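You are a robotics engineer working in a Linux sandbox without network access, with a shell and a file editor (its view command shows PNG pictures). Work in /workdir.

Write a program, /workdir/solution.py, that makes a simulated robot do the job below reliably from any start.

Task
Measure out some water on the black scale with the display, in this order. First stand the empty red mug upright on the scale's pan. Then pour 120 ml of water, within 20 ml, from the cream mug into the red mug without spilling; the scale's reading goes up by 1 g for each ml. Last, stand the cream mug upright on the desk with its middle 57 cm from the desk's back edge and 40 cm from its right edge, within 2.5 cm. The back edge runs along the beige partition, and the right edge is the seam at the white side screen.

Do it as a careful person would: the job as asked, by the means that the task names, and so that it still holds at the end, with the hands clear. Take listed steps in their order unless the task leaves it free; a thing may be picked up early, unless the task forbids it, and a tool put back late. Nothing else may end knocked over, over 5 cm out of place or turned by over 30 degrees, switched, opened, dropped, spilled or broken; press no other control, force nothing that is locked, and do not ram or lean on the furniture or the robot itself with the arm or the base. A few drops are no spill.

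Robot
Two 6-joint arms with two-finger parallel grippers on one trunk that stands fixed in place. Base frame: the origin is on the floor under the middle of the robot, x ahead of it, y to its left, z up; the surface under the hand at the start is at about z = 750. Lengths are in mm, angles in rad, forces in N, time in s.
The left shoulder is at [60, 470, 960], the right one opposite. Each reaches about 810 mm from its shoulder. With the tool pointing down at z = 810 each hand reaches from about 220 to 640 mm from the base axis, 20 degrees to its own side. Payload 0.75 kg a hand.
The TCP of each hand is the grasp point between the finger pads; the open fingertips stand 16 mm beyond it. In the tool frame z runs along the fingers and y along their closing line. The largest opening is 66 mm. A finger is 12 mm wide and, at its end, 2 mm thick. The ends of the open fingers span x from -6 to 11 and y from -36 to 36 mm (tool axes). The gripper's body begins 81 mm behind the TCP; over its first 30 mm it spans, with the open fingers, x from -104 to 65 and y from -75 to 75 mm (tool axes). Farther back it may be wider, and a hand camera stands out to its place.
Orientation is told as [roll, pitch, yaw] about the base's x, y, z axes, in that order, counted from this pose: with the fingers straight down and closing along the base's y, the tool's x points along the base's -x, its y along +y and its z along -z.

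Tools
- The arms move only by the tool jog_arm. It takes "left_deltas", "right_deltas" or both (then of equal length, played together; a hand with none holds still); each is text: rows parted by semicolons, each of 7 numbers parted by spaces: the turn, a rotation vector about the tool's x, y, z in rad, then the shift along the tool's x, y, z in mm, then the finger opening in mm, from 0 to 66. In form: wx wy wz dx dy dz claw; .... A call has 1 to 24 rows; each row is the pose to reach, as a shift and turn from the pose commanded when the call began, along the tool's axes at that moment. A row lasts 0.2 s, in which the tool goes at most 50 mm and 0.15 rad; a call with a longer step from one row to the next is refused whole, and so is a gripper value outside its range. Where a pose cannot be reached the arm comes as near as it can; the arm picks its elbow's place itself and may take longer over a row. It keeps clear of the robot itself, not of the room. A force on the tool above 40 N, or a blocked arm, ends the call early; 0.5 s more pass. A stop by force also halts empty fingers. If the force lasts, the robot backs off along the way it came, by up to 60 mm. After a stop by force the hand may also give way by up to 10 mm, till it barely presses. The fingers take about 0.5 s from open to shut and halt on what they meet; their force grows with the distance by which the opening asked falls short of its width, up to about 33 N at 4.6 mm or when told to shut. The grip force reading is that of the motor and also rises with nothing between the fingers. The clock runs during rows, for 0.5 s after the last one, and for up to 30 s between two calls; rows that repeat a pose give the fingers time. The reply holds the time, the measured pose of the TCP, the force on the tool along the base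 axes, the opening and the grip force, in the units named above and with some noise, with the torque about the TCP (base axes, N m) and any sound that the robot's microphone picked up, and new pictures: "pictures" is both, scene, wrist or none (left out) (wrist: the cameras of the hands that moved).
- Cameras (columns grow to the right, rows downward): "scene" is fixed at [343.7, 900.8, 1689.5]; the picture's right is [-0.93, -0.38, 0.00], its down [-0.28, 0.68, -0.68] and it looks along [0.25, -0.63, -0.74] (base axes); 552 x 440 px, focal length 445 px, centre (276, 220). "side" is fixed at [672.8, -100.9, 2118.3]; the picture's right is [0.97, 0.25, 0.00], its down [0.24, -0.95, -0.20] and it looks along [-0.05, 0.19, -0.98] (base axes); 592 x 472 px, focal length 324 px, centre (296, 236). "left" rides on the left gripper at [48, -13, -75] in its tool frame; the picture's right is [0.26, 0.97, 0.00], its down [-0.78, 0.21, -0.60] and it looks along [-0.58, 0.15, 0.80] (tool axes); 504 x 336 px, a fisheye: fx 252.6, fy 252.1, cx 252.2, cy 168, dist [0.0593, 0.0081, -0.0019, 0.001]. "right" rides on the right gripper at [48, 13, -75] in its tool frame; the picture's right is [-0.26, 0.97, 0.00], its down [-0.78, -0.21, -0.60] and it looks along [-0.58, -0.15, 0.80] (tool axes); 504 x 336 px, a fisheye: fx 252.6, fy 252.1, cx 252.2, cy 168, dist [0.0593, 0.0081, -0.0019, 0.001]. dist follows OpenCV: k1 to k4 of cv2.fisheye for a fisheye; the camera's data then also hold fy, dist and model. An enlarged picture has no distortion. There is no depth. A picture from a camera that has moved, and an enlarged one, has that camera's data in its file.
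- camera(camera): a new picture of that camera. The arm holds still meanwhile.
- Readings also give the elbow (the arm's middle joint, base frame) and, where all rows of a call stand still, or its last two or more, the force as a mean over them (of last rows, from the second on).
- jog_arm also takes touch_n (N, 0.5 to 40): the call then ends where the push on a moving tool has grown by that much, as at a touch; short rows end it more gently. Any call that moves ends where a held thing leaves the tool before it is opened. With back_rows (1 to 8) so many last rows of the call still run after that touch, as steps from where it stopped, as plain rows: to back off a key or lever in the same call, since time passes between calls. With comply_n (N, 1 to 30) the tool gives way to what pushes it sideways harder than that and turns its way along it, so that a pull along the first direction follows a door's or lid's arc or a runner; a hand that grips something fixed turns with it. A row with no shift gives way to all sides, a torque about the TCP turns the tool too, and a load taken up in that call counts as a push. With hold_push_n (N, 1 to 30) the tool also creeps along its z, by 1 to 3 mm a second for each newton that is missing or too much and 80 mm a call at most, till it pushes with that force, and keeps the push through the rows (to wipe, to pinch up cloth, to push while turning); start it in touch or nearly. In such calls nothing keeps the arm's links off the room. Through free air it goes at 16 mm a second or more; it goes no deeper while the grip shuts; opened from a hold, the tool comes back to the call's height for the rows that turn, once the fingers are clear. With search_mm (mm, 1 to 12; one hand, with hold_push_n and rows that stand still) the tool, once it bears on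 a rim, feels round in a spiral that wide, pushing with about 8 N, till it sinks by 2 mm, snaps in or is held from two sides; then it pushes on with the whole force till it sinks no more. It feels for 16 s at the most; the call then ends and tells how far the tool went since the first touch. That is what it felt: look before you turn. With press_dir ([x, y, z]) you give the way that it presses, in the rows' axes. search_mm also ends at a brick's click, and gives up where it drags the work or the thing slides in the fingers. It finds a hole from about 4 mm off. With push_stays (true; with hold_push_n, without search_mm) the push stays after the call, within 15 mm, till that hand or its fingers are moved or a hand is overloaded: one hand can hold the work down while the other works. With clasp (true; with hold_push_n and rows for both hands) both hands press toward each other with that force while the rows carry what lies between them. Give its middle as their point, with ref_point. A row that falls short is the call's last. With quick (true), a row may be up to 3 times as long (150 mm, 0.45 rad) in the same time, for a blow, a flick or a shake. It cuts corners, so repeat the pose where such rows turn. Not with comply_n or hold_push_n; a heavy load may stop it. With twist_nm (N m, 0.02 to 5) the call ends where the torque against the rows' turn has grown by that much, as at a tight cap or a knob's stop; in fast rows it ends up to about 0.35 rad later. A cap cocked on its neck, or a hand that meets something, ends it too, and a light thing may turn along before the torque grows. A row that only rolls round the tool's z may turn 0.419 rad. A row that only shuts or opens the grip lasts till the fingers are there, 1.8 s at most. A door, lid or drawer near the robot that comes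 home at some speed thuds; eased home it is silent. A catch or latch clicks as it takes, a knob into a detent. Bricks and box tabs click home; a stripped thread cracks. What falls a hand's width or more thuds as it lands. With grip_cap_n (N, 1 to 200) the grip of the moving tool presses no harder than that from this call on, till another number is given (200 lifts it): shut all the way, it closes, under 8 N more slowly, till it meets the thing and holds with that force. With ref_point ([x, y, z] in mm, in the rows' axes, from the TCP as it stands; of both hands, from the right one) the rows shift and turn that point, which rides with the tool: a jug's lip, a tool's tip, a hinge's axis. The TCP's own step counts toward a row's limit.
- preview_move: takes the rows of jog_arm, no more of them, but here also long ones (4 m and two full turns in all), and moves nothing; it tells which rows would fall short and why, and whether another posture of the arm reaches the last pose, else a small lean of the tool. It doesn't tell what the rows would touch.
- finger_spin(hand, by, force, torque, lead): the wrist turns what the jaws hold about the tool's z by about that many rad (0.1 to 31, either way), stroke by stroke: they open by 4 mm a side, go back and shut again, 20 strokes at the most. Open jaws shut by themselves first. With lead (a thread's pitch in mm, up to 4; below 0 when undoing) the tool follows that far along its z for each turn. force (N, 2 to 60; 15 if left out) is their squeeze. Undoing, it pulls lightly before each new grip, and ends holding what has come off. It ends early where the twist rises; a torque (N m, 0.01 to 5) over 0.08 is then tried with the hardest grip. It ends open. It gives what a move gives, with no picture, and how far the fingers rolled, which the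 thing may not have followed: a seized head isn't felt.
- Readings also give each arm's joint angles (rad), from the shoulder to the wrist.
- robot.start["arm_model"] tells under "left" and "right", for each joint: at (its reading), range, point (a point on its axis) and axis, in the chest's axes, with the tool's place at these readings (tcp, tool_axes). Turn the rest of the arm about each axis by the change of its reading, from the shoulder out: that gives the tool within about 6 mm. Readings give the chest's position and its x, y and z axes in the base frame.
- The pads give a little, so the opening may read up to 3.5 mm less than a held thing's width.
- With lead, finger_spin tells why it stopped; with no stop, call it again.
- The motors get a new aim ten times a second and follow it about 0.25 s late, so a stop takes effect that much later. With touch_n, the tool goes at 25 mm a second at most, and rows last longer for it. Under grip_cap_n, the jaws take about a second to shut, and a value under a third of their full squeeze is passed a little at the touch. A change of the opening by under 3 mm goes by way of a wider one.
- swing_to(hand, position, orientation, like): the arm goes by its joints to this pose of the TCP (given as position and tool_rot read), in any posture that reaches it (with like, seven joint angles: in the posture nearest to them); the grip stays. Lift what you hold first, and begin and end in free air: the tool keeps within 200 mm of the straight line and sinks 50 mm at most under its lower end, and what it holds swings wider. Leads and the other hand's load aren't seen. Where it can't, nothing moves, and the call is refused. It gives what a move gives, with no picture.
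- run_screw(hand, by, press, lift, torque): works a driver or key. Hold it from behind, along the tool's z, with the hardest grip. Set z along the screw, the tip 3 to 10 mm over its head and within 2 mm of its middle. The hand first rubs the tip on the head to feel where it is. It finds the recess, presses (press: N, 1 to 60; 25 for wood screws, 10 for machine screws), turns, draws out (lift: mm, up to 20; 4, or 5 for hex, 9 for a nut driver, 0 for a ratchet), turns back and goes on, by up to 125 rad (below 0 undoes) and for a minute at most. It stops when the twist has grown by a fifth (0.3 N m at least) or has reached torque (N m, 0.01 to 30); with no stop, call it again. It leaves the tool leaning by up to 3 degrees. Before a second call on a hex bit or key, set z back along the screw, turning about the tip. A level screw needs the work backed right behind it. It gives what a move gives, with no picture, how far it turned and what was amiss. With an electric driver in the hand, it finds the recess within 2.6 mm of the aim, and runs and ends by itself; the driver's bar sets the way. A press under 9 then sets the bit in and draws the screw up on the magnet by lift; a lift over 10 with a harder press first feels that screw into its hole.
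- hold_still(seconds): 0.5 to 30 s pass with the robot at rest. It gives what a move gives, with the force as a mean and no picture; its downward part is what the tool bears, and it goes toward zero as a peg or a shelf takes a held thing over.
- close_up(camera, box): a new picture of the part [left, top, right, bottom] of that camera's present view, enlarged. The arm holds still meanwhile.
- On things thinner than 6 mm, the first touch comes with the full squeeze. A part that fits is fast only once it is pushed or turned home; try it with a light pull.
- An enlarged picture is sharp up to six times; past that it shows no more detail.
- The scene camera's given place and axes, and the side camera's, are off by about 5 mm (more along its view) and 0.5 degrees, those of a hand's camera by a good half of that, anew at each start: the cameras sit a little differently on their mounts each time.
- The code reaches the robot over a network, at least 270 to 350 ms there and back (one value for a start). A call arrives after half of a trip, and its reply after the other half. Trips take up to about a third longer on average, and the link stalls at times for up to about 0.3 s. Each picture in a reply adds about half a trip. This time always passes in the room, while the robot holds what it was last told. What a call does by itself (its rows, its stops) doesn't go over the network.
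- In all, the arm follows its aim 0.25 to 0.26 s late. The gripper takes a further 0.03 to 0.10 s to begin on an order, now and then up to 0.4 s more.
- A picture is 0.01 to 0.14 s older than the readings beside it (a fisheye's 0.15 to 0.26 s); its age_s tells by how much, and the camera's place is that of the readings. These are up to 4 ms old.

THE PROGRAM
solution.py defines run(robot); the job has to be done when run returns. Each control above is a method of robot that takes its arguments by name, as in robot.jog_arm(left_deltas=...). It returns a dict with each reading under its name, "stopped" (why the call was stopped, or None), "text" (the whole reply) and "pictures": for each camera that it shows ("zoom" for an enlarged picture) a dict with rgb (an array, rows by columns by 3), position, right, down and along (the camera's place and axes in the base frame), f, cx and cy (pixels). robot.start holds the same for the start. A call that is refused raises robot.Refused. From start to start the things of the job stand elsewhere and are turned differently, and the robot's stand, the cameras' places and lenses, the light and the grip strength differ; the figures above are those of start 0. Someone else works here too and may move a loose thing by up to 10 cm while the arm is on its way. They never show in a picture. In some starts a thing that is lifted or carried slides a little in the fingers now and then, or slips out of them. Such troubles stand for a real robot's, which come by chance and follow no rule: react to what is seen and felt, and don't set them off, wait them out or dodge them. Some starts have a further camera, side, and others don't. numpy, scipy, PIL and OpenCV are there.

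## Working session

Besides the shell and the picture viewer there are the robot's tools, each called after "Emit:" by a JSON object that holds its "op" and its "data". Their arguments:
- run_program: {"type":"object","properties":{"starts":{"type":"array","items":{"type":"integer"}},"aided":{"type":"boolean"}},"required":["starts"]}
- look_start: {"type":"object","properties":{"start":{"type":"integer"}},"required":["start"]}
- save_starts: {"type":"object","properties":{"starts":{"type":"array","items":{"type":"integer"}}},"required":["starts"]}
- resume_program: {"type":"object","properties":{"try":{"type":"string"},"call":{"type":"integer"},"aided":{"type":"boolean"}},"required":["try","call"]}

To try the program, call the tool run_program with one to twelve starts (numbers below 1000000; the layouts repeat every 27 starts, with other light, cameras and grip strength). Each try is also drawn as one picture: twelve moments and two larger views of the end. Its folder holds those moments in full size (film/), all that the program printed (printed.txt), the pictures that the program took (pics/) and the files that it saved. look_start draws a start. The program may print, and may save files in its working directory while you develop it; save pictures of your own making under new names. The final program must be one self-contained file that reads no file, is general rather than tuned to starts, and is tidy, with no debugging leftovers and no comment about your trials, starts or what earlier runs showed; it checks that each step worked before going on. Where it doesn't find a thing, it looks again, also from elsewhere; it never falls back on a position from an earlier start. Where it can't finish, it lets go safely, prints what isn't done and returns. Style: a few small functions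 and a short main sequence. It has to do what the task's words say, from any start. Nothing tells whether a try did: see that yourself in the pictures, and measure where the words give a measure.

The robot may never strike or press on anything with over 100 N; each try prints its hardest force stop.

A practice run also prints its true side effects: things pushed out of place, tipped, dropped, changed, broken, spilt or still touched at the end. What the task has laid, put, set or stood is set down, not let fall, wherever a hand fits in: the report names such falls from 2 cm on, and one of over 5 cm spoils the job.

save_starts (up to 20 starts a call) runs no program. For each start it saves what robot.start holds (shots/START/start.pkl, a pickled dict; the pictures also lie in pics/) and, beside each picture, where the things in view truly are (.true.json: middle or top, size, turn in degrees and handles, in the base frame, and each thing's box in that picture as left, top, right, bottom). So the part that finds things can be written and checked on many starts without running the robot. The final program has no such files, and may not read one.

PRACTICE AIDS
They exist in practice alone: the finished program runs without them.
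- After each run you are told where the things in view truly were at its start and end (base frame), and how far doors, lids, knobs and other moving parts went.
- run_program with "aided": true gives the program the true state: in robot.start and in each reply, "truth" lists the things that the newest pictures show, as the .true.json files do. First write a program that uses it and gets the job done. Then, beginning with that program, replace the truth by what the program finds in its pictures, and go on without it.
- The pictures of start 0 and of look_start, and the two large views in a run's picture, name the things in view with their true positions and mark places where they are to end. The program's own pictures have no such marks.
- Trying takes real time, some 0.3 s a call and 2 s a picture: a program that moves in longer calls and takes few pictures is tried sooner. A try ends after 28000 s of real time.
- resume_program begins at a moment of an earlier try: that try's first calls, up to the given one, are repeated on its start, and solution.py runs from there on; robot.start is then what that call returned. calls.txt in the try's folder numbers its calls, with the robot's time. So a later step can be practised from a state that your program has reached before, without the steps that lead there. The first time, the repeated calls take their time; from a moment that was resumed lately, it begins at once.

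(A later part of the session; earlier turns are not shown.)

Emit:
{"op": "run_program", "data": {"starts": [1000,1001,1002,1003,1004,1005,1006,1007,1008,1009,1010,1011], "aided": false}}

```text
start 1000: the program ran to its end; ended at 489 s after 283 calls; force stops 0; side effects: none; picture: runs/042_start1000/film.png
truly, at the start (base frame, mm): mug middle [425.0, 11.0, 797.0], turned 39.0 degrees; post scale pan top [592.0, 73.0, 768.0], turned -135.0 degrees; mug middle [528.0, -158.0, 797.0], turned -135.0 degrees; spare desk top [757.0, -35.0, 750.0], turned -135.0 degrees; eraser middle [346.0, -190.0, 756.0], turned -135.0 degrees; usb stick middle [297.0, -113.0, 754.0], turned -95.0 degrees; post scale tare button middle [479.0, 107.0, 769.0], slid to -0.0 (shut 0.0, open 2.0); post scale middle [579.0, 86.0, 759.0], turned -135.0 degrees
truly, at the end (base frame, mm): mug middle [588.0, 95.0, 815.0], turned 41.0 degrees; post scale pan top [592.0, 73.0, 768.0], turned -135.0 degrees; mug middle [481.0, -65.0, 797.0], turned -84.0 degrees; spare desk top [757.0, -35.0, 750.0], turned -135.0 degrees; front left aerial middle [379.0, -656.0, 799.0], turned to 63.7 degrees (shut 0.0, open 75.0); router power plug middle [298.0, -689.0, 777.0], turned -144.0 degrees; sticky note middle [287.0, -760.0, 814.0], turned -133.0 degrees; left aerial middle [382.0, -755.0, 835.0], turned to -11.8 degrees (shut 0.0, open -75.0); network plug middle [216.0, -740.0, 779.0], turned -144.0 degrees; front right aerial middle [158.0, -789.0, 820.0], turned to -16.2 degrees (shut 0.0, open -75.0); wi-fi button middle [238.0, -796.0, 814.0], slid to -0.0 (shut 0.0, open 2.0); rear left aerial middle [414.0, -777.0, 824.0], turned to -0.4 degrees (shut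 0.0, open 75.0); pairing button middle [216.0, -813.0, 814.0], slid to -0.0 (shut 0.0, open 2.0); eraser middle [346.0, -190.0, 756.0], turned -135.0 degrees
truly, parts that move: post scale tare button slides from 0 (shut) to 2 (open) mm: -0 at the start, -0 to -0 on the way, -0 at the end; front left aerial turns from 0 (shut) to 75 (open) degrees: 63.7 at the start, 63.7 to 63.7 on the way, 63.7 at the end; router power button slides from 0 (shut) to 2 (open) mm: -0 at the start, -0 to -0 on the way, -0 at the end; left aerial turns from 0 (shut) to -75 (open) degrees: -11.8 at the start, -11.8 to -11.8 on the way, -11.8 at the end; wi-fi button slides from 0 (shut) to 2 (open) mm: -0 at the start, -0 to -0 on the way, -0 at the end; front right aerial turns from 0 (shut) to -75 (open) degrees: -16.2 at the start, -16.2 to -16.2 on the way, -16.2 at the end; rear left aerial turns from 0 (shut) to 75 (open) degrees: -0.4 at the start, -0.4 to -0.4 on the way, -0.4 at the end; pairing button slides from 0 (shut) to 2 (open) mm: -0 at the start, -0 to -0 on the way, -0 at the end
Trying again, since the red mug is sliding out of the fingers.
Done: standing the red mug on the scale.
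Done: pouring 120 ml (127 ml weighed).
Done: standing the cream mug on its mark.

start 1001: the program ran to its end; ended at 540 s after 314 calls; force stops 0; side effects: none; picture: runs/042_start1001/film.png
truly, at the start (base frame, mm): mug middle [382.0, 31.0, 797.0], turned 73.0 degrees; post scale pan top [612.0, 53.0, 768.0], turned -135.0 degrees; mug middle [513.0, -187.0, 797.0], turned -135.0 degrees; spare desk top [757.0, -35.0, 750.0], turned -135.0 degrees; usb stick middle [297.0, -113.0, 754.0], turned -95.0 degrees; eraser middle [366.0, -210.0, 756.0], turned -135.0 degrees; post scale tare button middle [499.0, 88.0, 769.0], slid to -0.0 (shut 0.0, open 2.0)
truly, at the end (base frame, mm): mug middle [598.0, 84.0, 815.0], turned 76.0 degrees; post scale pan top [612.0, 53.0, 768.0], turned -135.0 degrees; mug middle [485.0, -60.0, 797.0], turned -94.0 degrees; spare desk top [757.0, -35.0, 750.0], turned -135.0 degrees; front left aerial middle [379.0, -656.0, 799.0], turned to 63.7 degrees (shut 0.0, open 75.0); router power plug middle [298.0, -689.0, 777.0], turned -144.0 degrees; sticky note middle [287.0, -760.0, 814.0], turned -133.0 degrees; left aerial middle [382.0, -755.0, 835.0], turned to -11.8 degrees (shut 0.0, open -75.0); network plug middle [216.0, -740.0, 779.0], turned -144.0 degrees; front right aerial middle [158.0, -789.0, 820.0], turned to -16.2 degrees (shut 0.0, open -75.0); wi-fi button middle [238.0, -796.0, 814.0], slid to -0.0 (shut 0.0, open 2.0); eraser middle [366.0, -210.0, 756.0], turned -135.0 degrees; rear left aerial middle [414.0, -777.0, 824.0], turned to -0.4 degrees (shut 0.0, open 75.0)
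truly, parts that move: post scale tare button slides from 0 (shut) to 2 (open) mm: -0 at the start, -0 to -0 on the way, -0 at the end; front left aerial turns from 0 (shut) to 75 (open) degrees: 63.7 at the start, 63.7 to 63.7 on the way, 63.7 at the end; router power button slides from 0 (shut) to 2 (open) mm: -0 at the start, -0 to -0 on the way, -0 at the end; left aerial turns from 0 (shut) to -75 (open) degrees: -11.8 at the start, -11.8 to -11.8 on the way, -11.8 at the end; wi-fi button slides from 0 (shut) to 2 (open) mm: -0 at the start, -0 to -0 on the way, -0 at the end; front right aerial turns from 0 (shut) to -75 (open) degrees: -16.2 at the start, -16.2 to -16.2 on the way, -16.2 at the end; rear left aerial turns from 0 (shut) to 75 (open) degrees: -0.4 at the start, -0.4 to -0.4 on the way, -0.4 at the end; pairing button slides from 0 (shut) to 2 (open) mm: -0 at the start, -0 to -0 on the way, -0 at the end
Trying again, since the cream mug is sliding out of the fingers.
Done: standing the red mug on the scale.
Done: pouring 120 ml (132 ml weighed).
Done: standing the cream mug on its mark.

start 1002: the program ran to its end; ended at 282 s after 166 calls; force stops 0; side effects: none; picture: runs/042_start1002/film.png
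truly, at the start (base frame, mm): mug middle [224.0, 181.0, 797.0], turned -139.0 degrees; post scale pan top [429.0, 370.0, 768.0], turned -90.0 degrees; mug middle [334.0, 101.0, 797.0], turned -90.0 degrees; spare desk top [510.0, 410.0, 750.0], turned -90.0 degrees; post scale tare button middle [325.0, 315.0, 769.0], slid to -0.0 (shut 0.0, open 2.0); post scale middle [411.0, 370.0, 759.0], turned -90.0 degrees; front right aerial middle [620.0, -547.0, 820.0], turned to -16.2 degrees (shut 0.0, open -75.0); network plug middle [626.0, -471.0, 779.0], turned -99.0 degrees; sticky note middle [690.0, -434.0, 814.0], turned -88.0 degrees; router power plug middle [648.0, -377.0, 777.0], turned -99.0 degrees; right aerial middle [708.0, -588.0, 824.0], turned to -5.1 degrees (shut 0.0, open -75.0)
truly, at the end (base frame, mm): mug middle [411.0, 369.0, 815.0], turned -179.0 degrees; post scale pan top [429.0, 370.0, 768.0], turned -90.0 degrees; mug middle [334.0, 193.0, 797.0], turned -75.0 degrees; spare desk top [510.0, 410.0, 750.0], turned -90.0 degrees; post scale tare button middle [325.0, 315.0, 769.0], slid to -0.0 (shut 0.0, open 2.0); post scale middle [411.0, 370.0, 759.0], turned -90.0 degrees; microfibre cloth middle [301.0, 729.0, 753.0], its own corners [[123.0, 883.0, 743.0], [148.0, 561.0, 754.0], [470.0, 581.0, 753.0], [444.0, 903.0, 755.0]], 100% lying open; lid middle [500.0, 810.0, 960.0], turned -90.0 degrees
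truly, parts that move: post scale tare button slides from 0 (shut) to 2 (open) mm: -0 at the start, -0 to -0 on the way, -0 at the end; front right aerial turns from 0 (shut) to -75 (open) degrees: -16.2 at the start, -16.2 to -16.2 on the way, -16.2 at the end; right aerial turns from 0 (shut) to -75 (open) degrees: -5.1 at the start, -5.1 to -5.1 on the way, -5.1 at the end
Done: standing the red mug on the scale.
Done: pouring 120 ml (112 ml weighed).
Done: standing the cream mug on its mark.

start 1003: the program ran to its end; ended at 318 s after 194 calls; force stops 0; side effects: none; picture: runs/042_start1003/film.png
truly, at the start (base frame, mm): mug middle [327.0, 119.0, 797.0], turned -136.0 degrees; post scale pan top [537.0, 320.0, 768.0], turned -90.0 degrees; mug middle [480.0, 1.0, 797.0], turned -90.0 degrees; spare desk top [610.0, 360.0, 750.0], turned -90.0 degrees; usb stick middle [340.0, -20.0, 754.0], turned -50.0 degrees; post scale tare button middle [433.0, 265.0, 769.0], slid to -0.0 (shut 0.0, open 2.0); eraser middle [549.0, -40.0, 756.0], turned -90.0 degrees; post scale middle [519.0, 320.0, 759.0], turned -90.0 degrees
truly, at the end (base frame, mm): mug middle [522.0, 322.0, 815.0], turned 175.0 degrees; post scale pan top [537.0, 320.0, 768.0], turned -90.0 degrees; mug middle [430.0, 144.0, 797.0], turned -107.0 degrees; spare desk top [610.0, 360.0, 750.0], turned -90.0 degrees; microfibre cloth middle [401.0, 679.0, 753.0], its own corners [[224.0, 833.0, 743.0], [248.0, 511.0, 754.0], [570.0, 531.0, 753.0], [544.0, 853.0, 755.0]], 100% lying open; post scale tare button middle [433.0, 265.0, 769.0], slid to -0.0 (shut 0.0, open 2.0)
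truly, parts that move: post scale tare button slides from 0 (shut) to 2 (open) mm: -0 at the start, -0 to -0 on the way, -0 at the end
Done: standing the red mug on the scale.
Done: pouring 120 ml (129 ml weighed).
Done: standing the cream mug on its mark.

start 1004: the program ran to its end; ended at 345 s after 202 calls; force stops 0; side effects: none; picture: runs/042_start1004/film.png
truly, at the start (base frame, mm): mug middle [296.0, 177.0, 797.0], turned 122.0 degrees; post scale pan top [398.0, 390.0, 768.0], turned -90.0 degrees; mug middle [344.0, 32.0, 797.0], turned -90.0 degrees; spare desk top [510.0, 360.0, 750.0], turned -90.0 degrees; usb stick middle [240.0, -20.0, 754.0], turned -50.0 degrees; eraser middle [410.0, 30.0, 756.0], turned -90.0 degrees; post scale tare button middle [294.0, 335.0, 769.0], slid to -0.0 (shut 0.0, open 2.0); post scale middle [380.0, 390.0, 759.0], turned -90.0 degrees; lid middle [500.0, 760.0, 960.0], turned -90.0 degrees; microfibre cloth middle [301.0, 679.0, 753.0], its own corners [[123.0, 833.0, 743.0], [148.0, 511.0, 754.0], [470.0, 531.0, 753.0], [444.0, 853.0, 755.0]], 100% lying open
truly, at the end (base frame, mm): mug middle [385.0, 371.0, 815.0], turned 160.0 degrees; post scale pan top [398.0, 390.0, 768.0], turned -90.0 degrees; mug middle [327.0, 144.0, 797.0], turned -91.0 degrees; spare desk top [510.0, 360.0, 750.0], turned -90.0 degrees; post scale tare button middle [294.0, 335.0, 769.0], slid to -0.0 (shut 0.0, open 2.0); post scale middle [380.0, 390.0, 759.0], turned -90.0 degrees; microfibre cloth middle [301.0, 679.0, 753.0], its own corners [[123.0, 833.0, 743.0], [148.0, 511.0, 754.0], [470.0, 531.0, 753.0], [444.0, 853.0, 755.0]], 100% lying open; lid middle [500.0, 760.0, 960.0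], turned -90.0 degrees
truly, parts that move: post scale tare button slides from 0 (shut) to 2 (open) mm: -0 at the start, -0 to -0 on the way, -0 at the end
Not done: standing the red mug on the scale.
Done: pouring 120 ml (125 ml weighed).
Done: standing the cream mug on its mark.

start 1005: the program ran to its end; ended at 308 s after 192 calls; force stops 0; side effects: none; picture: runs/042_start1005/film.png
truly, at the start (base frame, mm): mug middle [337.0, 93.0, 797.0], turned 85.0 degrees; post scale pan top [415.0, 320.0, 768.0], turned -90.0 degrees; mug middle [493.0, 11.0, 797.0], turned -90.0 degrees; spare desk top [560.0, 360.0, 750.0], turned -90.0 degrees; usb stick middle [290.0, -20.0, 754.0], turned -50.0 degrees; eraser middle [427.0, -40.0, 756.0], turned -90.0 degrees; post scale tare button middle [311.0, 265.0, 769.0], slid to -0.0 (shut 0.0, open 2.0); post scale middle [397.0, 320.0, 759.0], turned -90.0 degrees
truly, at the end (base frame, mm): mug middle [406.0, 334.0, 815.0], turned 124.0 degrees; post scale pan top [415.0, 320.0, 768.0], turned -90.0 degrees; mug middle [390.0, 145.0, 797.0], turned -39.0 degrees; spare desk top [560.0, 360.0, 750.0], turned -90.0 degrees; post scale tare button middle [311.0, 265.0, 769.0], slid to -0.0 (shut 0.0, open 2.0); post scale middle [397.0, 320.0, 759.0], turned -90.0 degrees; microfibre cloth middle [351.0, 679.0, 753.0], its own corners [[173.0, 833.0, 743.0], [198.0, 511.0, 754.0], [520.0, 531.0, 753.0], [494.0, 853.0, 755.0]], 100% lying open; lid middle [550.0, 760.0, 960.0], turned -90.0 degrees
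truly, parts that move: post scale tare button slides from 0 (shut) to 2 (open) mm: -0 at the start, -0 to -0 on the way, -0 at the end; front left aerial turns from 0 (shut) to 75 (open) degrees: 63.7 at the start, 63.7 to 63.7 on the way, 63.7 at the end
Done: standing the red mug on the scale.
Done: pouring 120 ml (137 ml weighed).
Done: standing the cream mug on its mark.

start 1006: the program ran to its end; ended at 313 s after 185 calls; force stops 0; side effects: none; picture: runs/042_start1006/film.png
truly, at the start (base frame, mm): mug middle [344.0, 138.0, 797.0], turned -143.0 degrees; post scale pan top [367.0, 320.0, 768.0], turned -90.0 degrees; mug middle [482.0, 38.0, 797.0], turned -90.0 degrees; spare desk top [510.0, 360.0, 750.0], turned -90.0 degrees; front right aerial middle [620.0, -597.0, 820.0], turned to -16.2 degrees (shut 0.0, open -75.0); network plug middle [626.0, -521.0, 779.0], turned -99.0 degrees; router power plug middle [648.0, -427.0, 777.0], turned -99.0 degrees; sticky note middle [690.0, -484.0, 814.0], turned -88.0 degrees; post scale tare button middle [263.0, 265.0, 769.0], slid to -0.0 (shut 0.0, open 2.0); post scale middle [349.0, 320.0, 759.0], turned -90.0 degrees; front left aerial middle [682.0, -346.0, 799.0], turned to 63.7 degrees (shut 0.0, open 75.0); right aerial middle [708.0, -638.0, 824.0], turned to -5.1 degrees (shut 0.0, open -75.0); left aerial middle [753.0, -414.0, 835.0], turned to -11.8 degrees (shut 0.0, open -75.0); wireless router middle [742.0, -514.0, 782.0], turned -99.0 degrees
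truly, at the end (base frame, mm): mug middle [351.0, 322.0, 815.0], turned 172.0 degrees; post scale pan top [367.0, 320.0, 768.0], turned -90.0 degrees; mug middle [332.0, 141.0, 797.0], turned -100.0 degrees; spare desk top [510.0, 360.0, 750.0], turned -90.0 degrees; post scale middle [349.0, 320.0, 759.0], turned -90.0 degrees; post scale tare button middle [263.0, 265.0, 769.0], slid to -0.0 (shut 0.0, open 2.0); microfibre cloth middle [301.0, 679.0, 753.0], its own corners [[123.0, 833.0, 743.0], [148.0, 511.0, 754.0], [470.0, 531.0, 753.0], [444.0, 853.0, 755.0]], 100% lying open; lid middle [500.0, 760.0, 960.0], turned -90.0 degrees
truly, parts that move: front right aerial turns from 0 (shut) to -75 (open) degrees: -16.2 at the start, -16.2 to -16.2 on the way, -16.2 at the end; post scale tare button slides from 0 (shut) to 2 (open) mm: -0 at the start, -0 to -0 on the way, -0 at the end; front left aerial turns from 0 (shut) to 75 (open) degrees: 63.7 at the start, 63.7 to 63.7 on the way, 63.7 at the end; right aerial turns from 0 (shut) to -75 (open) degrees: -5.1 at the start, -5.1 to -5.1 on the way, -5.1 at the end; left aerial turns from 0 (shut) to -75 (open) degrees: -11.8 at the start, -11.8 to -11.8 on the way, -11.8 at the end
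Done: standing the red mug on the scale.
Done: pouring 120 ml (129 ml weighed).
Done: standing the cream mug on its mark.

start 1007: the program ran to its end; ended at 322 s after 191 calls; force stops 0; side effects: none; picture: runs/042_start1007/film.png
truly, at the start (base frame, mm): mug middle [268.0, 150.0, 797.0], turned 103.0 degrees; post scale pan top [372.0, 320.0, 768.0], turned -90.0 degrees; mug middle [451.0, 67.0, 797.0], turned -90.0 degrees; spare desk top [560.0, 360.0, 750.0], turned -90.0 degrees; usb stick middle [290.0, -20.0, 754.0], turned -50.0 degrees; eraser middle [384.0, -40.0, 756.0], turned -90.0 degrees; post scale tare button middle [268.0, 265.0, 769.0], slid to -0.0 (shut 0.0, open 2.0); post scale middle [354.0, 320.0, 759.0], turned -90.0 degrees
truly, at the end (base frame, mm): mug middle [363.0, 331.0, 815.0], turned 131.0 degrees; post scale pan top [372.0, 320.0, 768.0], turned -90.0 degrees; mug middle [384.0, 143.0, 797.0], turned -68.0 degrees; spare desk top [560.0, 360.0, 750.0], turned -90.0 degrees; post scale middle [354.0, 320.0, 759.0], turned -90.0 degrees; post scale tare button middle [268.0, 265.0, 769.0], slid to -0.0 (shut 0.0, open 2.0); microfibre cloth middle [351.0, 679.0, 753.0], its own corners [[174.0, 833.0, 743.0], [198.0, 511.0, 754.0], [520.0, 531.0, 753.0], [494.0, 853.0, 755.0]], 100% lying open; lid middle [550.0, 760.0, 960.0], turned -90.0 degrees
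truly, parts that move: post scale tare button slides from 0 (shut) to 2 (open) mm: -0 at the start, -0 to -0 on the way, -0 at the end
Done: standing the red mug on the scale.
Done: pouring 120 ml (124 ml weighed).
Done: standing the cream mug on its mark.

start 1008: the program ran to its end; ended at 394 s after 231 calls; force stops 0; side effects: none; picture: runs/042_start1008/film.png
truly, at the start (base frame, mm): mug middle [377.0, -2.0, 797.0], turned 163.0 degrees; post scale pan top [600.0, 64.0, 768.0], turned -135.0 degrees; mug middle [431.0, -127.0, 797.0], turned -135.0 degrees; spare desk top [757.0, -35.0, 750.0], turned -135.0 degrees; eraser middle [354.0, -199.0, 756.0], turned -135.0 degrees; usb stick middle [297.0, -113.0, 754.0], turned -95.0 degrees; post scale tare button middle [488.0, 99.0, 769.0], slid to -0.0 (shut 0.0, open 2.0)
truly, at the end (base frame, mm): mug middle [584.0, 82.0, 815.0], turned -177.0 degrees; post scale pan top [600.0, 64.0, 768.0], turned -135.0 degrees; mug middle [483.0, -62.0, 797.0], turned -96.0 degrees; spare desk top [757.0, -35.0, 750.0], turned -135.0 degrees; front left aerial middle [379.0, -656.0, 799.0], turned to 63.7 degrees (shut 0.0, open 75.0); router power plug middle [298.0, -689.0, 777.0], turned -144.0 degrees; sticky note middle [287.0, -760.0, 814.0], turned -133.0 degrees; left aerial middle [382.0, -755.0, 835.0], turned to -11.8 degrees (shut 0.0, open -75.0); network plug middle [216.0, -740.0, 779.0], turned -144.0 degrees; wi-fi button middle [238.0, -796.0, 814.0], slid to -0.0 (shut 0.0, open 2.0); front right aerial middle [158.0, -789.0, 820.0], turned to -16.2 degrees (shut 0.0, open -75.0); rear left aerial middle [414.0, -777.0, 824.0], turned to -0.4 degrees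 (shut 0.0, open 75.0); pairing button middle [216.0, -813.0, 814.0], slid to -0.0 (shut 0.0, open 2.0); eraser middle [354.0, -199.0, 756.0], turned -135.0 degrees
truly, parts that move: post scale tare button slides from 0 (shut) to 2 (open) mm: -0 at the start, -0 to -0 on the way, -0 at the end; front left aerial turns from 0 (shut) to 75 (open) degrees: 63.7 at the start, 63.7 to 63.7 on the way, 63.7 at the end; router power button slides from 0 (shut) to 2 (open) mm: -0 at the start, -0 to -0 on the way, -0 at the end; left aerial turns from 0 (shut) to -75 (open) degrees: -11.8 at the start, -11.8 to -11.8 on the way, -11.8 at the end; wi-fi button slides from 0 (shut) to 2 (open) mm: -0 at the start, -0 to -0 on the way, -0 at the end; front right aerial turns from 0 (shut) to -75 (open) degrees: -16.2 at the start, -16.2 to -16.2 on the way, -16.2 at the end; rear left aerial turns from 0 (shut) to 75 (open) degrees: -0.4 at the start, -0.4 to -0.4 on the way, -0.4 at the end; pairing button slides from 0 (shut) to 2 (open) mm: -0 at the start, -0 to -0 on the way, -0 at the end
Done: standing the red mug on the scale.
Done: pouring 120 ml (109 ml weighed).
Done: standing the cream mug on its mark.

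start 1009: the program ran to its end; ended at 311 s after 191 calls; force stops 0; side effects: none; picture: runs/042_start1009/film.png
truly, at the start (base frame, mm): mug middle [284.0, 124.0, 797.0], turned 114.0 degrees; post scale pan top [451.0, 320.0, 768.0], turned -90.0 degrees; mug middle [472.0, 69.0, 797.0], turned -90.0 degrees; spare desk top [510.0, 360.0, 750.0], turned -90.0 degrees; front right aerial middle [620.0, -597.0, 820.0], turned to -16.2 degrees (shut 0.0, open -75.0); network plug middle [626.0, -521.0, 779.0], turned -99.0 degrees; router power plug middle [648.0, -427.0, 777.0], turned -99.0 degrees; sticky note middle [690.0, -484.0, 814.0], turned -88.0 degrees; front left aerial middle [682.0, -346.0, 799.0], turned to 63.7 degrees (shut 0.0, open 75.0); post scale tare button middle [347.0, 265.0, 769.0], slid to -0.0 (shut 0.0, open 2.0); right aerial middle [708.0, -638.0, 824.0], turned to -5.1 degrees (shut 0.0, open -75.0); left aerial middle [753.0, -414.0, 835.0], turned to -11.8 degrees (shut 0.0, open -75.0); post scale middle [433.0, 320.0, 759.0], turned -90.0 degrees; wireless router middle [742.0, -514.0, 782.0], turned -99.0 degrees
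truly, at the end (base frame, mm): mug middle [439.0, 329.0, 815.0], turned 147.0 degrees; post scale pan top [451.0, 320.0, 768.0], turned -90.0 degrees; mug middle [334.0, 145.0, 797.0], turned -55.0 degrees; spare desk top [510.0, 360.0, 750.0], turned -90.0 degrees; post scale tare button middle [347.0, 265.0, 769.0], slid to -0.0 (shut 0.0, open 2.0); lid middle [500.0, 760.0, 960.0], turned -90.0 degrees; microfibre cloth middle [301.0, 679.0, 753.0], its own corners [[123.0, 833.0, 743.0], [148.0, 511.0, 754.0], [470.0, 531.0, 753.0], [444.0, 853.0, 755.0]], 100% lying open; post scale middle [433.0, 320.0, 759.0], turned -90.0 degrees
truly, parts that move: front right aerial turns from 0 (shut) to -75 (open) degrees: -16.2 at the start, -16.2 to -16.2 on the way, -16.2 at the end; front left aerial turns from 0 (shut) to 75 (open) degrees: 63.7 at the start, 63.7 to 63.7 on the way, 63.7 at the end; post scale tare button slides from 0 (shut) to 2 (open) mm: -0 at the start, -0 to -0 on the way, -0 at the end; right aerial turns from 0 (shut) to -75 (open) degrees: -5.1 at the start, -5.1 to -5.1 on the way, -5.1 at the end; left aerial turns from 0 (shut) to -75 (open) degrees: -11.8 at the start, -11.8 to -11.8 on the way, -11.8 at the end
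Done: standing the red mug on the scale.
Done: pouring 120 ml (127 ml weighed).
Done: standing the cream mug on its mark.

start 1010: the program ran to its end; ended at 312 s after 184 calls; force stops 0; side effects: none; picture: runs/042_start1010/film.png
truly, at the start (base frame, mm): mug middle [215.0, 95.0, 797.0], turned 126.0 degrees; post scale pan top [453.0, 320.0, 768.0], turned -90.0 degrees; mug middle [374.0, 57.0, 797.0], turned -90.0 degrees; spare desk top [510.0, 360.0, 750.0], turned -90.0 degrees; post scale middle [435.0, 320.0, 759.0], turned -90.0 degrees; post scale tare button middle [349.0, 265.0, 769.0], slid to -0.0 (shut 0.0, open 2.0); front right aerial middle [620.0, -597.0, 820.0], turned to -16.2 degrees (shut 0.0, open -75.0); network plug middle [626.0, -521.0, 779.0], turned -99.0 degrees; lid middle [500.0, 760.0, 960.0], turned -90.0 degrees; router power plug middle [648.0, -427.0, 777.0], turned -99.0 degrees; sticky note middle [690.0, -484.0, 814.0], turned -88.0 degrees; front left aerial middle [682.0, -346.0, 799.0], turned to 63.7 degrees (shut 0.0, open 75.0); microfibre cloth middle [301.0, 679.0, 753.0], its own corners [[123.0, 833.0, 743.0], [148.0, 511.0, 754.0], [470.0, 531.0, 753.0], [444.0, 853.0, 755.0]], 100% lying open; left aerial middle [753.0, -414.0, 835.0], turned to -11.8 degrees (shut 0.0, open -75.0); right aerial middle [708.0, -638.0, 824.0], turned to -5.1 degrees (shut 0.0, open -75.0)
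truly, at the end (base frame, mm): mug middle [439.0, 325.0, 815.0], turned 161.0 degrees; post scale pan top [453.0, 320.0, 768.0], turned -90.0 degrees; mug middle [334.0, 144.0, 797.0], turned -62.0 degrees; spare desk top [510.0, 360.0, 750.0], turned -90.0 degrees; post scale tare button middle [349.0, 265.0, 769.0], slid to -0.0 (shut 0.0, open 2.0); microfibre cloth middle [301.0, 679.0, 753.0], its own corners [[123.0, 833.0, 743.0], [148.0, 511.0, 754.0], [470.0, 531.0, 753.0], [444.0, 853.0, 755.0]], 100% lying open; lid middle [500.0, 760.0, 960.0], turned -90.0 degrees; post scale middle [435.0, 320.0, 759.0], turned -90.0 degrees
truly, parts that move: post scale tare button slides from 0 (shut) to 2 (open) mm: -0 at the start, -0 to -0 on the way, -0 at the end; front right aerial turns from 0 (shut) to -75 (open) degrees: -16.2 at the start, -16.2 to -16.2 on the way, -16.2 at the end; front left aerial turns from 0 (shut) to 75 (open) degrees: 63.7 at the start, 63.7 to 63.7 on the way, 63.7 at the end; left aerial turns from 0 (shut) to -75 (open) degrees: -11.8 at the start, -11.8 to -11.8 on the way, -11.8 at the end; right aerial turns from 0 (shut) to -75 (open) degrees: -5.1 at the start, -5.1 to -5.1 on the way, -5.1 at the end
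Done: standing the red mug on the scale.
Done: pouring 120 ml (128 ml weighed).
Done: standing the cream mug on its mark.

start 1011: the program ran to its end; ended at 333 s after 207 calls; force stops 0; side effects: none; picture: runs/042_start1011/film.png
truly, at the start (base frame, mm): mug middle [310.0, 188.0, 797.0], turned 78.0 degrees; post scale pan top [547.0, 320.0, 768.0], turned -90.0 degrees; mug middle [484.0, -30.0, 797.0], turned -90.0 degrees; spare desk top [610.0, 360.0, 750.0], turned -90.0 degrees; post scale tare button middle [443.0, 265.0, 769.0], slid to -0.0 (shut 0.0, open 2.0); front right aerial middle [720.0, -597.0, 820.0], turned to -16.2 degrees (shut 0.0, open -75.0); post scale middle [529.0, 320.0, 759.0], turned -90.0 degrees; network plug middle [726.0, -521.0, 779.0], turned -99.0 degrees; router power plug middle [748.0, -427.0, 777.0], turned -99.0 degrees
truly, at the end (base frame, mm): mug middle [554.0, 336.0, 815.0], turned 79.0 degrees; post scale pan top [547.0, 320.0, 768.0], turned -90.0 degrees; mug middle [435.0, 142.0, 797.0], turned -56.0 degrees; spare desk top [610.0, 360.0, 750.0], turned -90.0 degrees; microfibre cloth middle [401.0, 679.0, 753.0], its own corners [[223.0, 833.0, 743.0], [248.0, 511.0, 754.0], [570.0, 531.0, 753.0], [544.0, 853.0, 755.0]], 100% lying open; post scale tare button middle [443.0, 265.0, 769.0], slid to -0.0 (shut 0.0, open 2.0)
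truly, parts that move: post scale tare button slides from 0 (shut) to 2 (open) mm: -0 at the start, -0 to -0 on the way, -0 at the end; front right aerial turns from 0 (shut) to -75 (open) degrees: -16.2 at the start, -16.2 to -16.2 on the way, -16.2 at the end
Done: standing the red mug on the scale.
Done: pouring 120 ml (124 ml weighed).
Done: standing the cream mug on its mark.
```

View /workdir/runs/042_start1004/film.png

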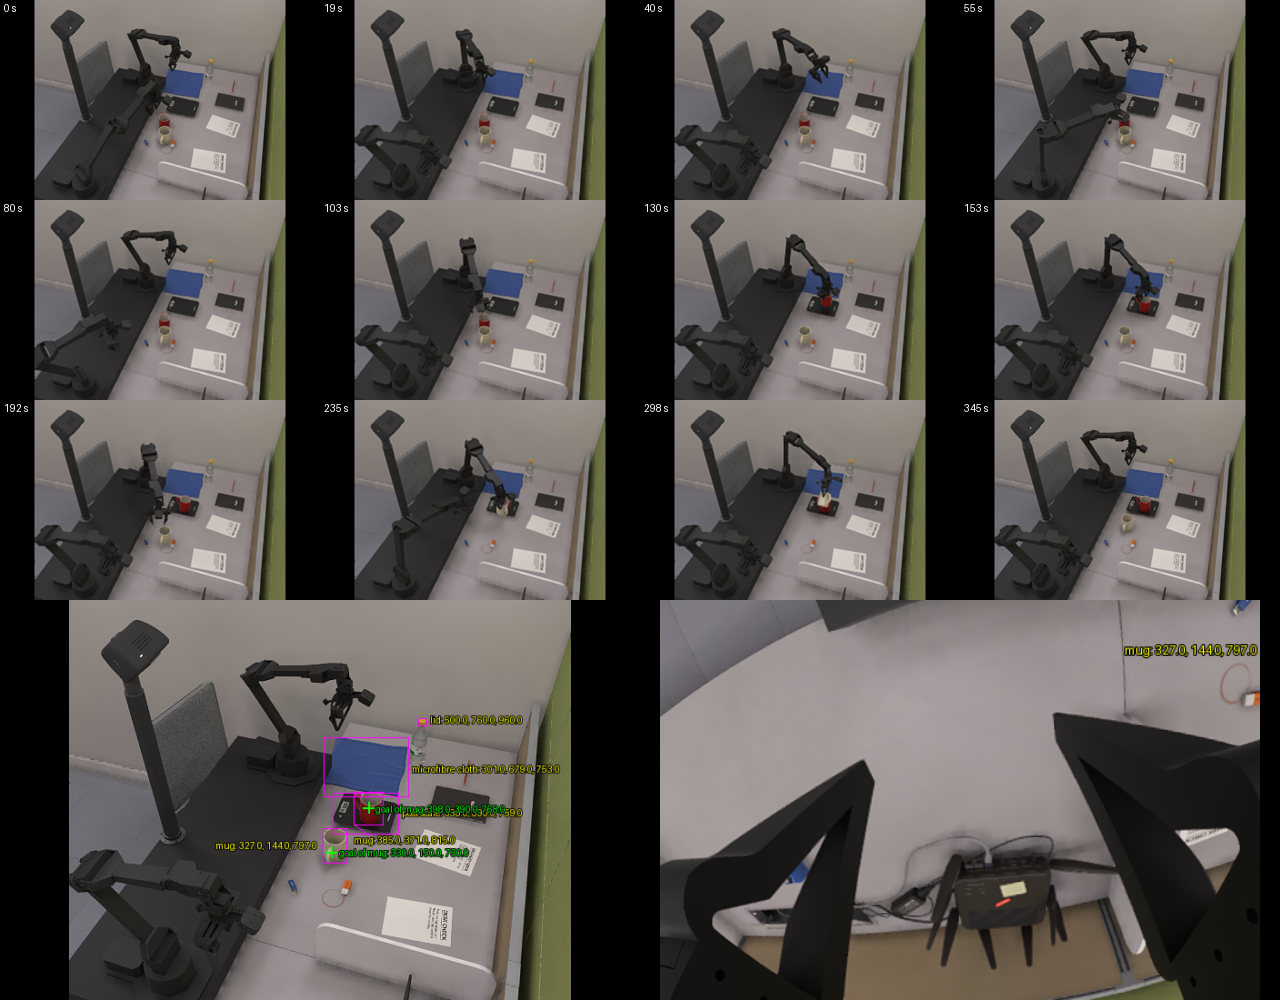

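```bash
cd /workdir && ls runs/042_start1004 && ls runs/042_start1004/pics | tail -24 && tail -22 runs/042_start1004/calls.txt | cut -c1-200; cat dev/pix.py; ls dev
```

```text
calls.txt
film
film.png
pics
printed.txt
solution.py
202_zoom.json
202_zoom.png
205_zoom.json
205_zoom.png
213_zoom.json
213_zoom.png
214_zoom.json
214_zoom.png
217_left.json
217_left.png
224_zoom.json
224_zoom.png
226_zoom.json
226_zoom.png
228_left.json
228_left.png
231_zoom.json
231_zoom.png
232_zoom.json
232_zoom.png
233_zoom.json
233_zoom.png
234_zoom.json
234_zoom.png
181 311.1 s jog_arm
182 313.2 s jog_arm
183 313.5 s close_up
184 314.1 s close_up
185 315.8 s hold_still
186 316.1 s camera
187 319.6 s jog_arm
188 322.0 s jog_arm
189 323.9 s jog_arm
190 325.8 s jog_arm
191 328.6 s jog_arm
192 330.5 s jog_arm
193 330.9 s close_up
194 331.4 s close_up
195 333.0 s hold_still
196 333.3 s camera
197 337.2 s jog_arm
198 342.1 s jog_arm
199 342.5 s close_up
200 343.1 s close_up
201 343.9 s close_up
202 344.4 s close_up
"""Montage of the pictures of some calls: python pix.py RUN call..."""
import sys,pickle,os; from mont import mont
log=pickle.load(open(f'/workdir/runs/{sys.argv[1]}/log.pkl','rb'))
ims=[p['rgb'][:,:,::-1].copy() for i in sys.argv[2:] for p in log[int(i)][2].get('pictures',{}).values()]
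W=int(os.environ.get('W',400)); mont(ims,'/workdir/tmp/m.png',int(os.environ.get('COLS',4)),W,int(W*.72),1.3)
base.py
bias.py
cal.py
cal2.py
cases.py
cmdq.py
dbg.py
dumpheld.py
e1.py
e2.py
e3.py
e4.py
e5.py
e6.py
e7.py
e8.py
e9.py
evh.py
evheld.py
exp_bite.py
exp_handle.py
exp_lean.py
fit.py
fit2.py
ft.py
heldset.py
holds.py
ls.py
mont.py
moved.py
o1.py
o2.py
ortho.py
p.py
p1.py
pix.py
pours.py
rec.py
replay.py
rl.py
rp.py
seam.py
showheld.py
spots.py
spots2.py
sum.py
t1.py
t10.py
t11.py
t12.py
t13.py
t14.py
t15.py
t16.py
t2.py
t3.py
t4.py
t5.py
t6.py
t7.py
t8.py
t9.py
tq.py
trace.py
trk.py
util.py
zs.py
```

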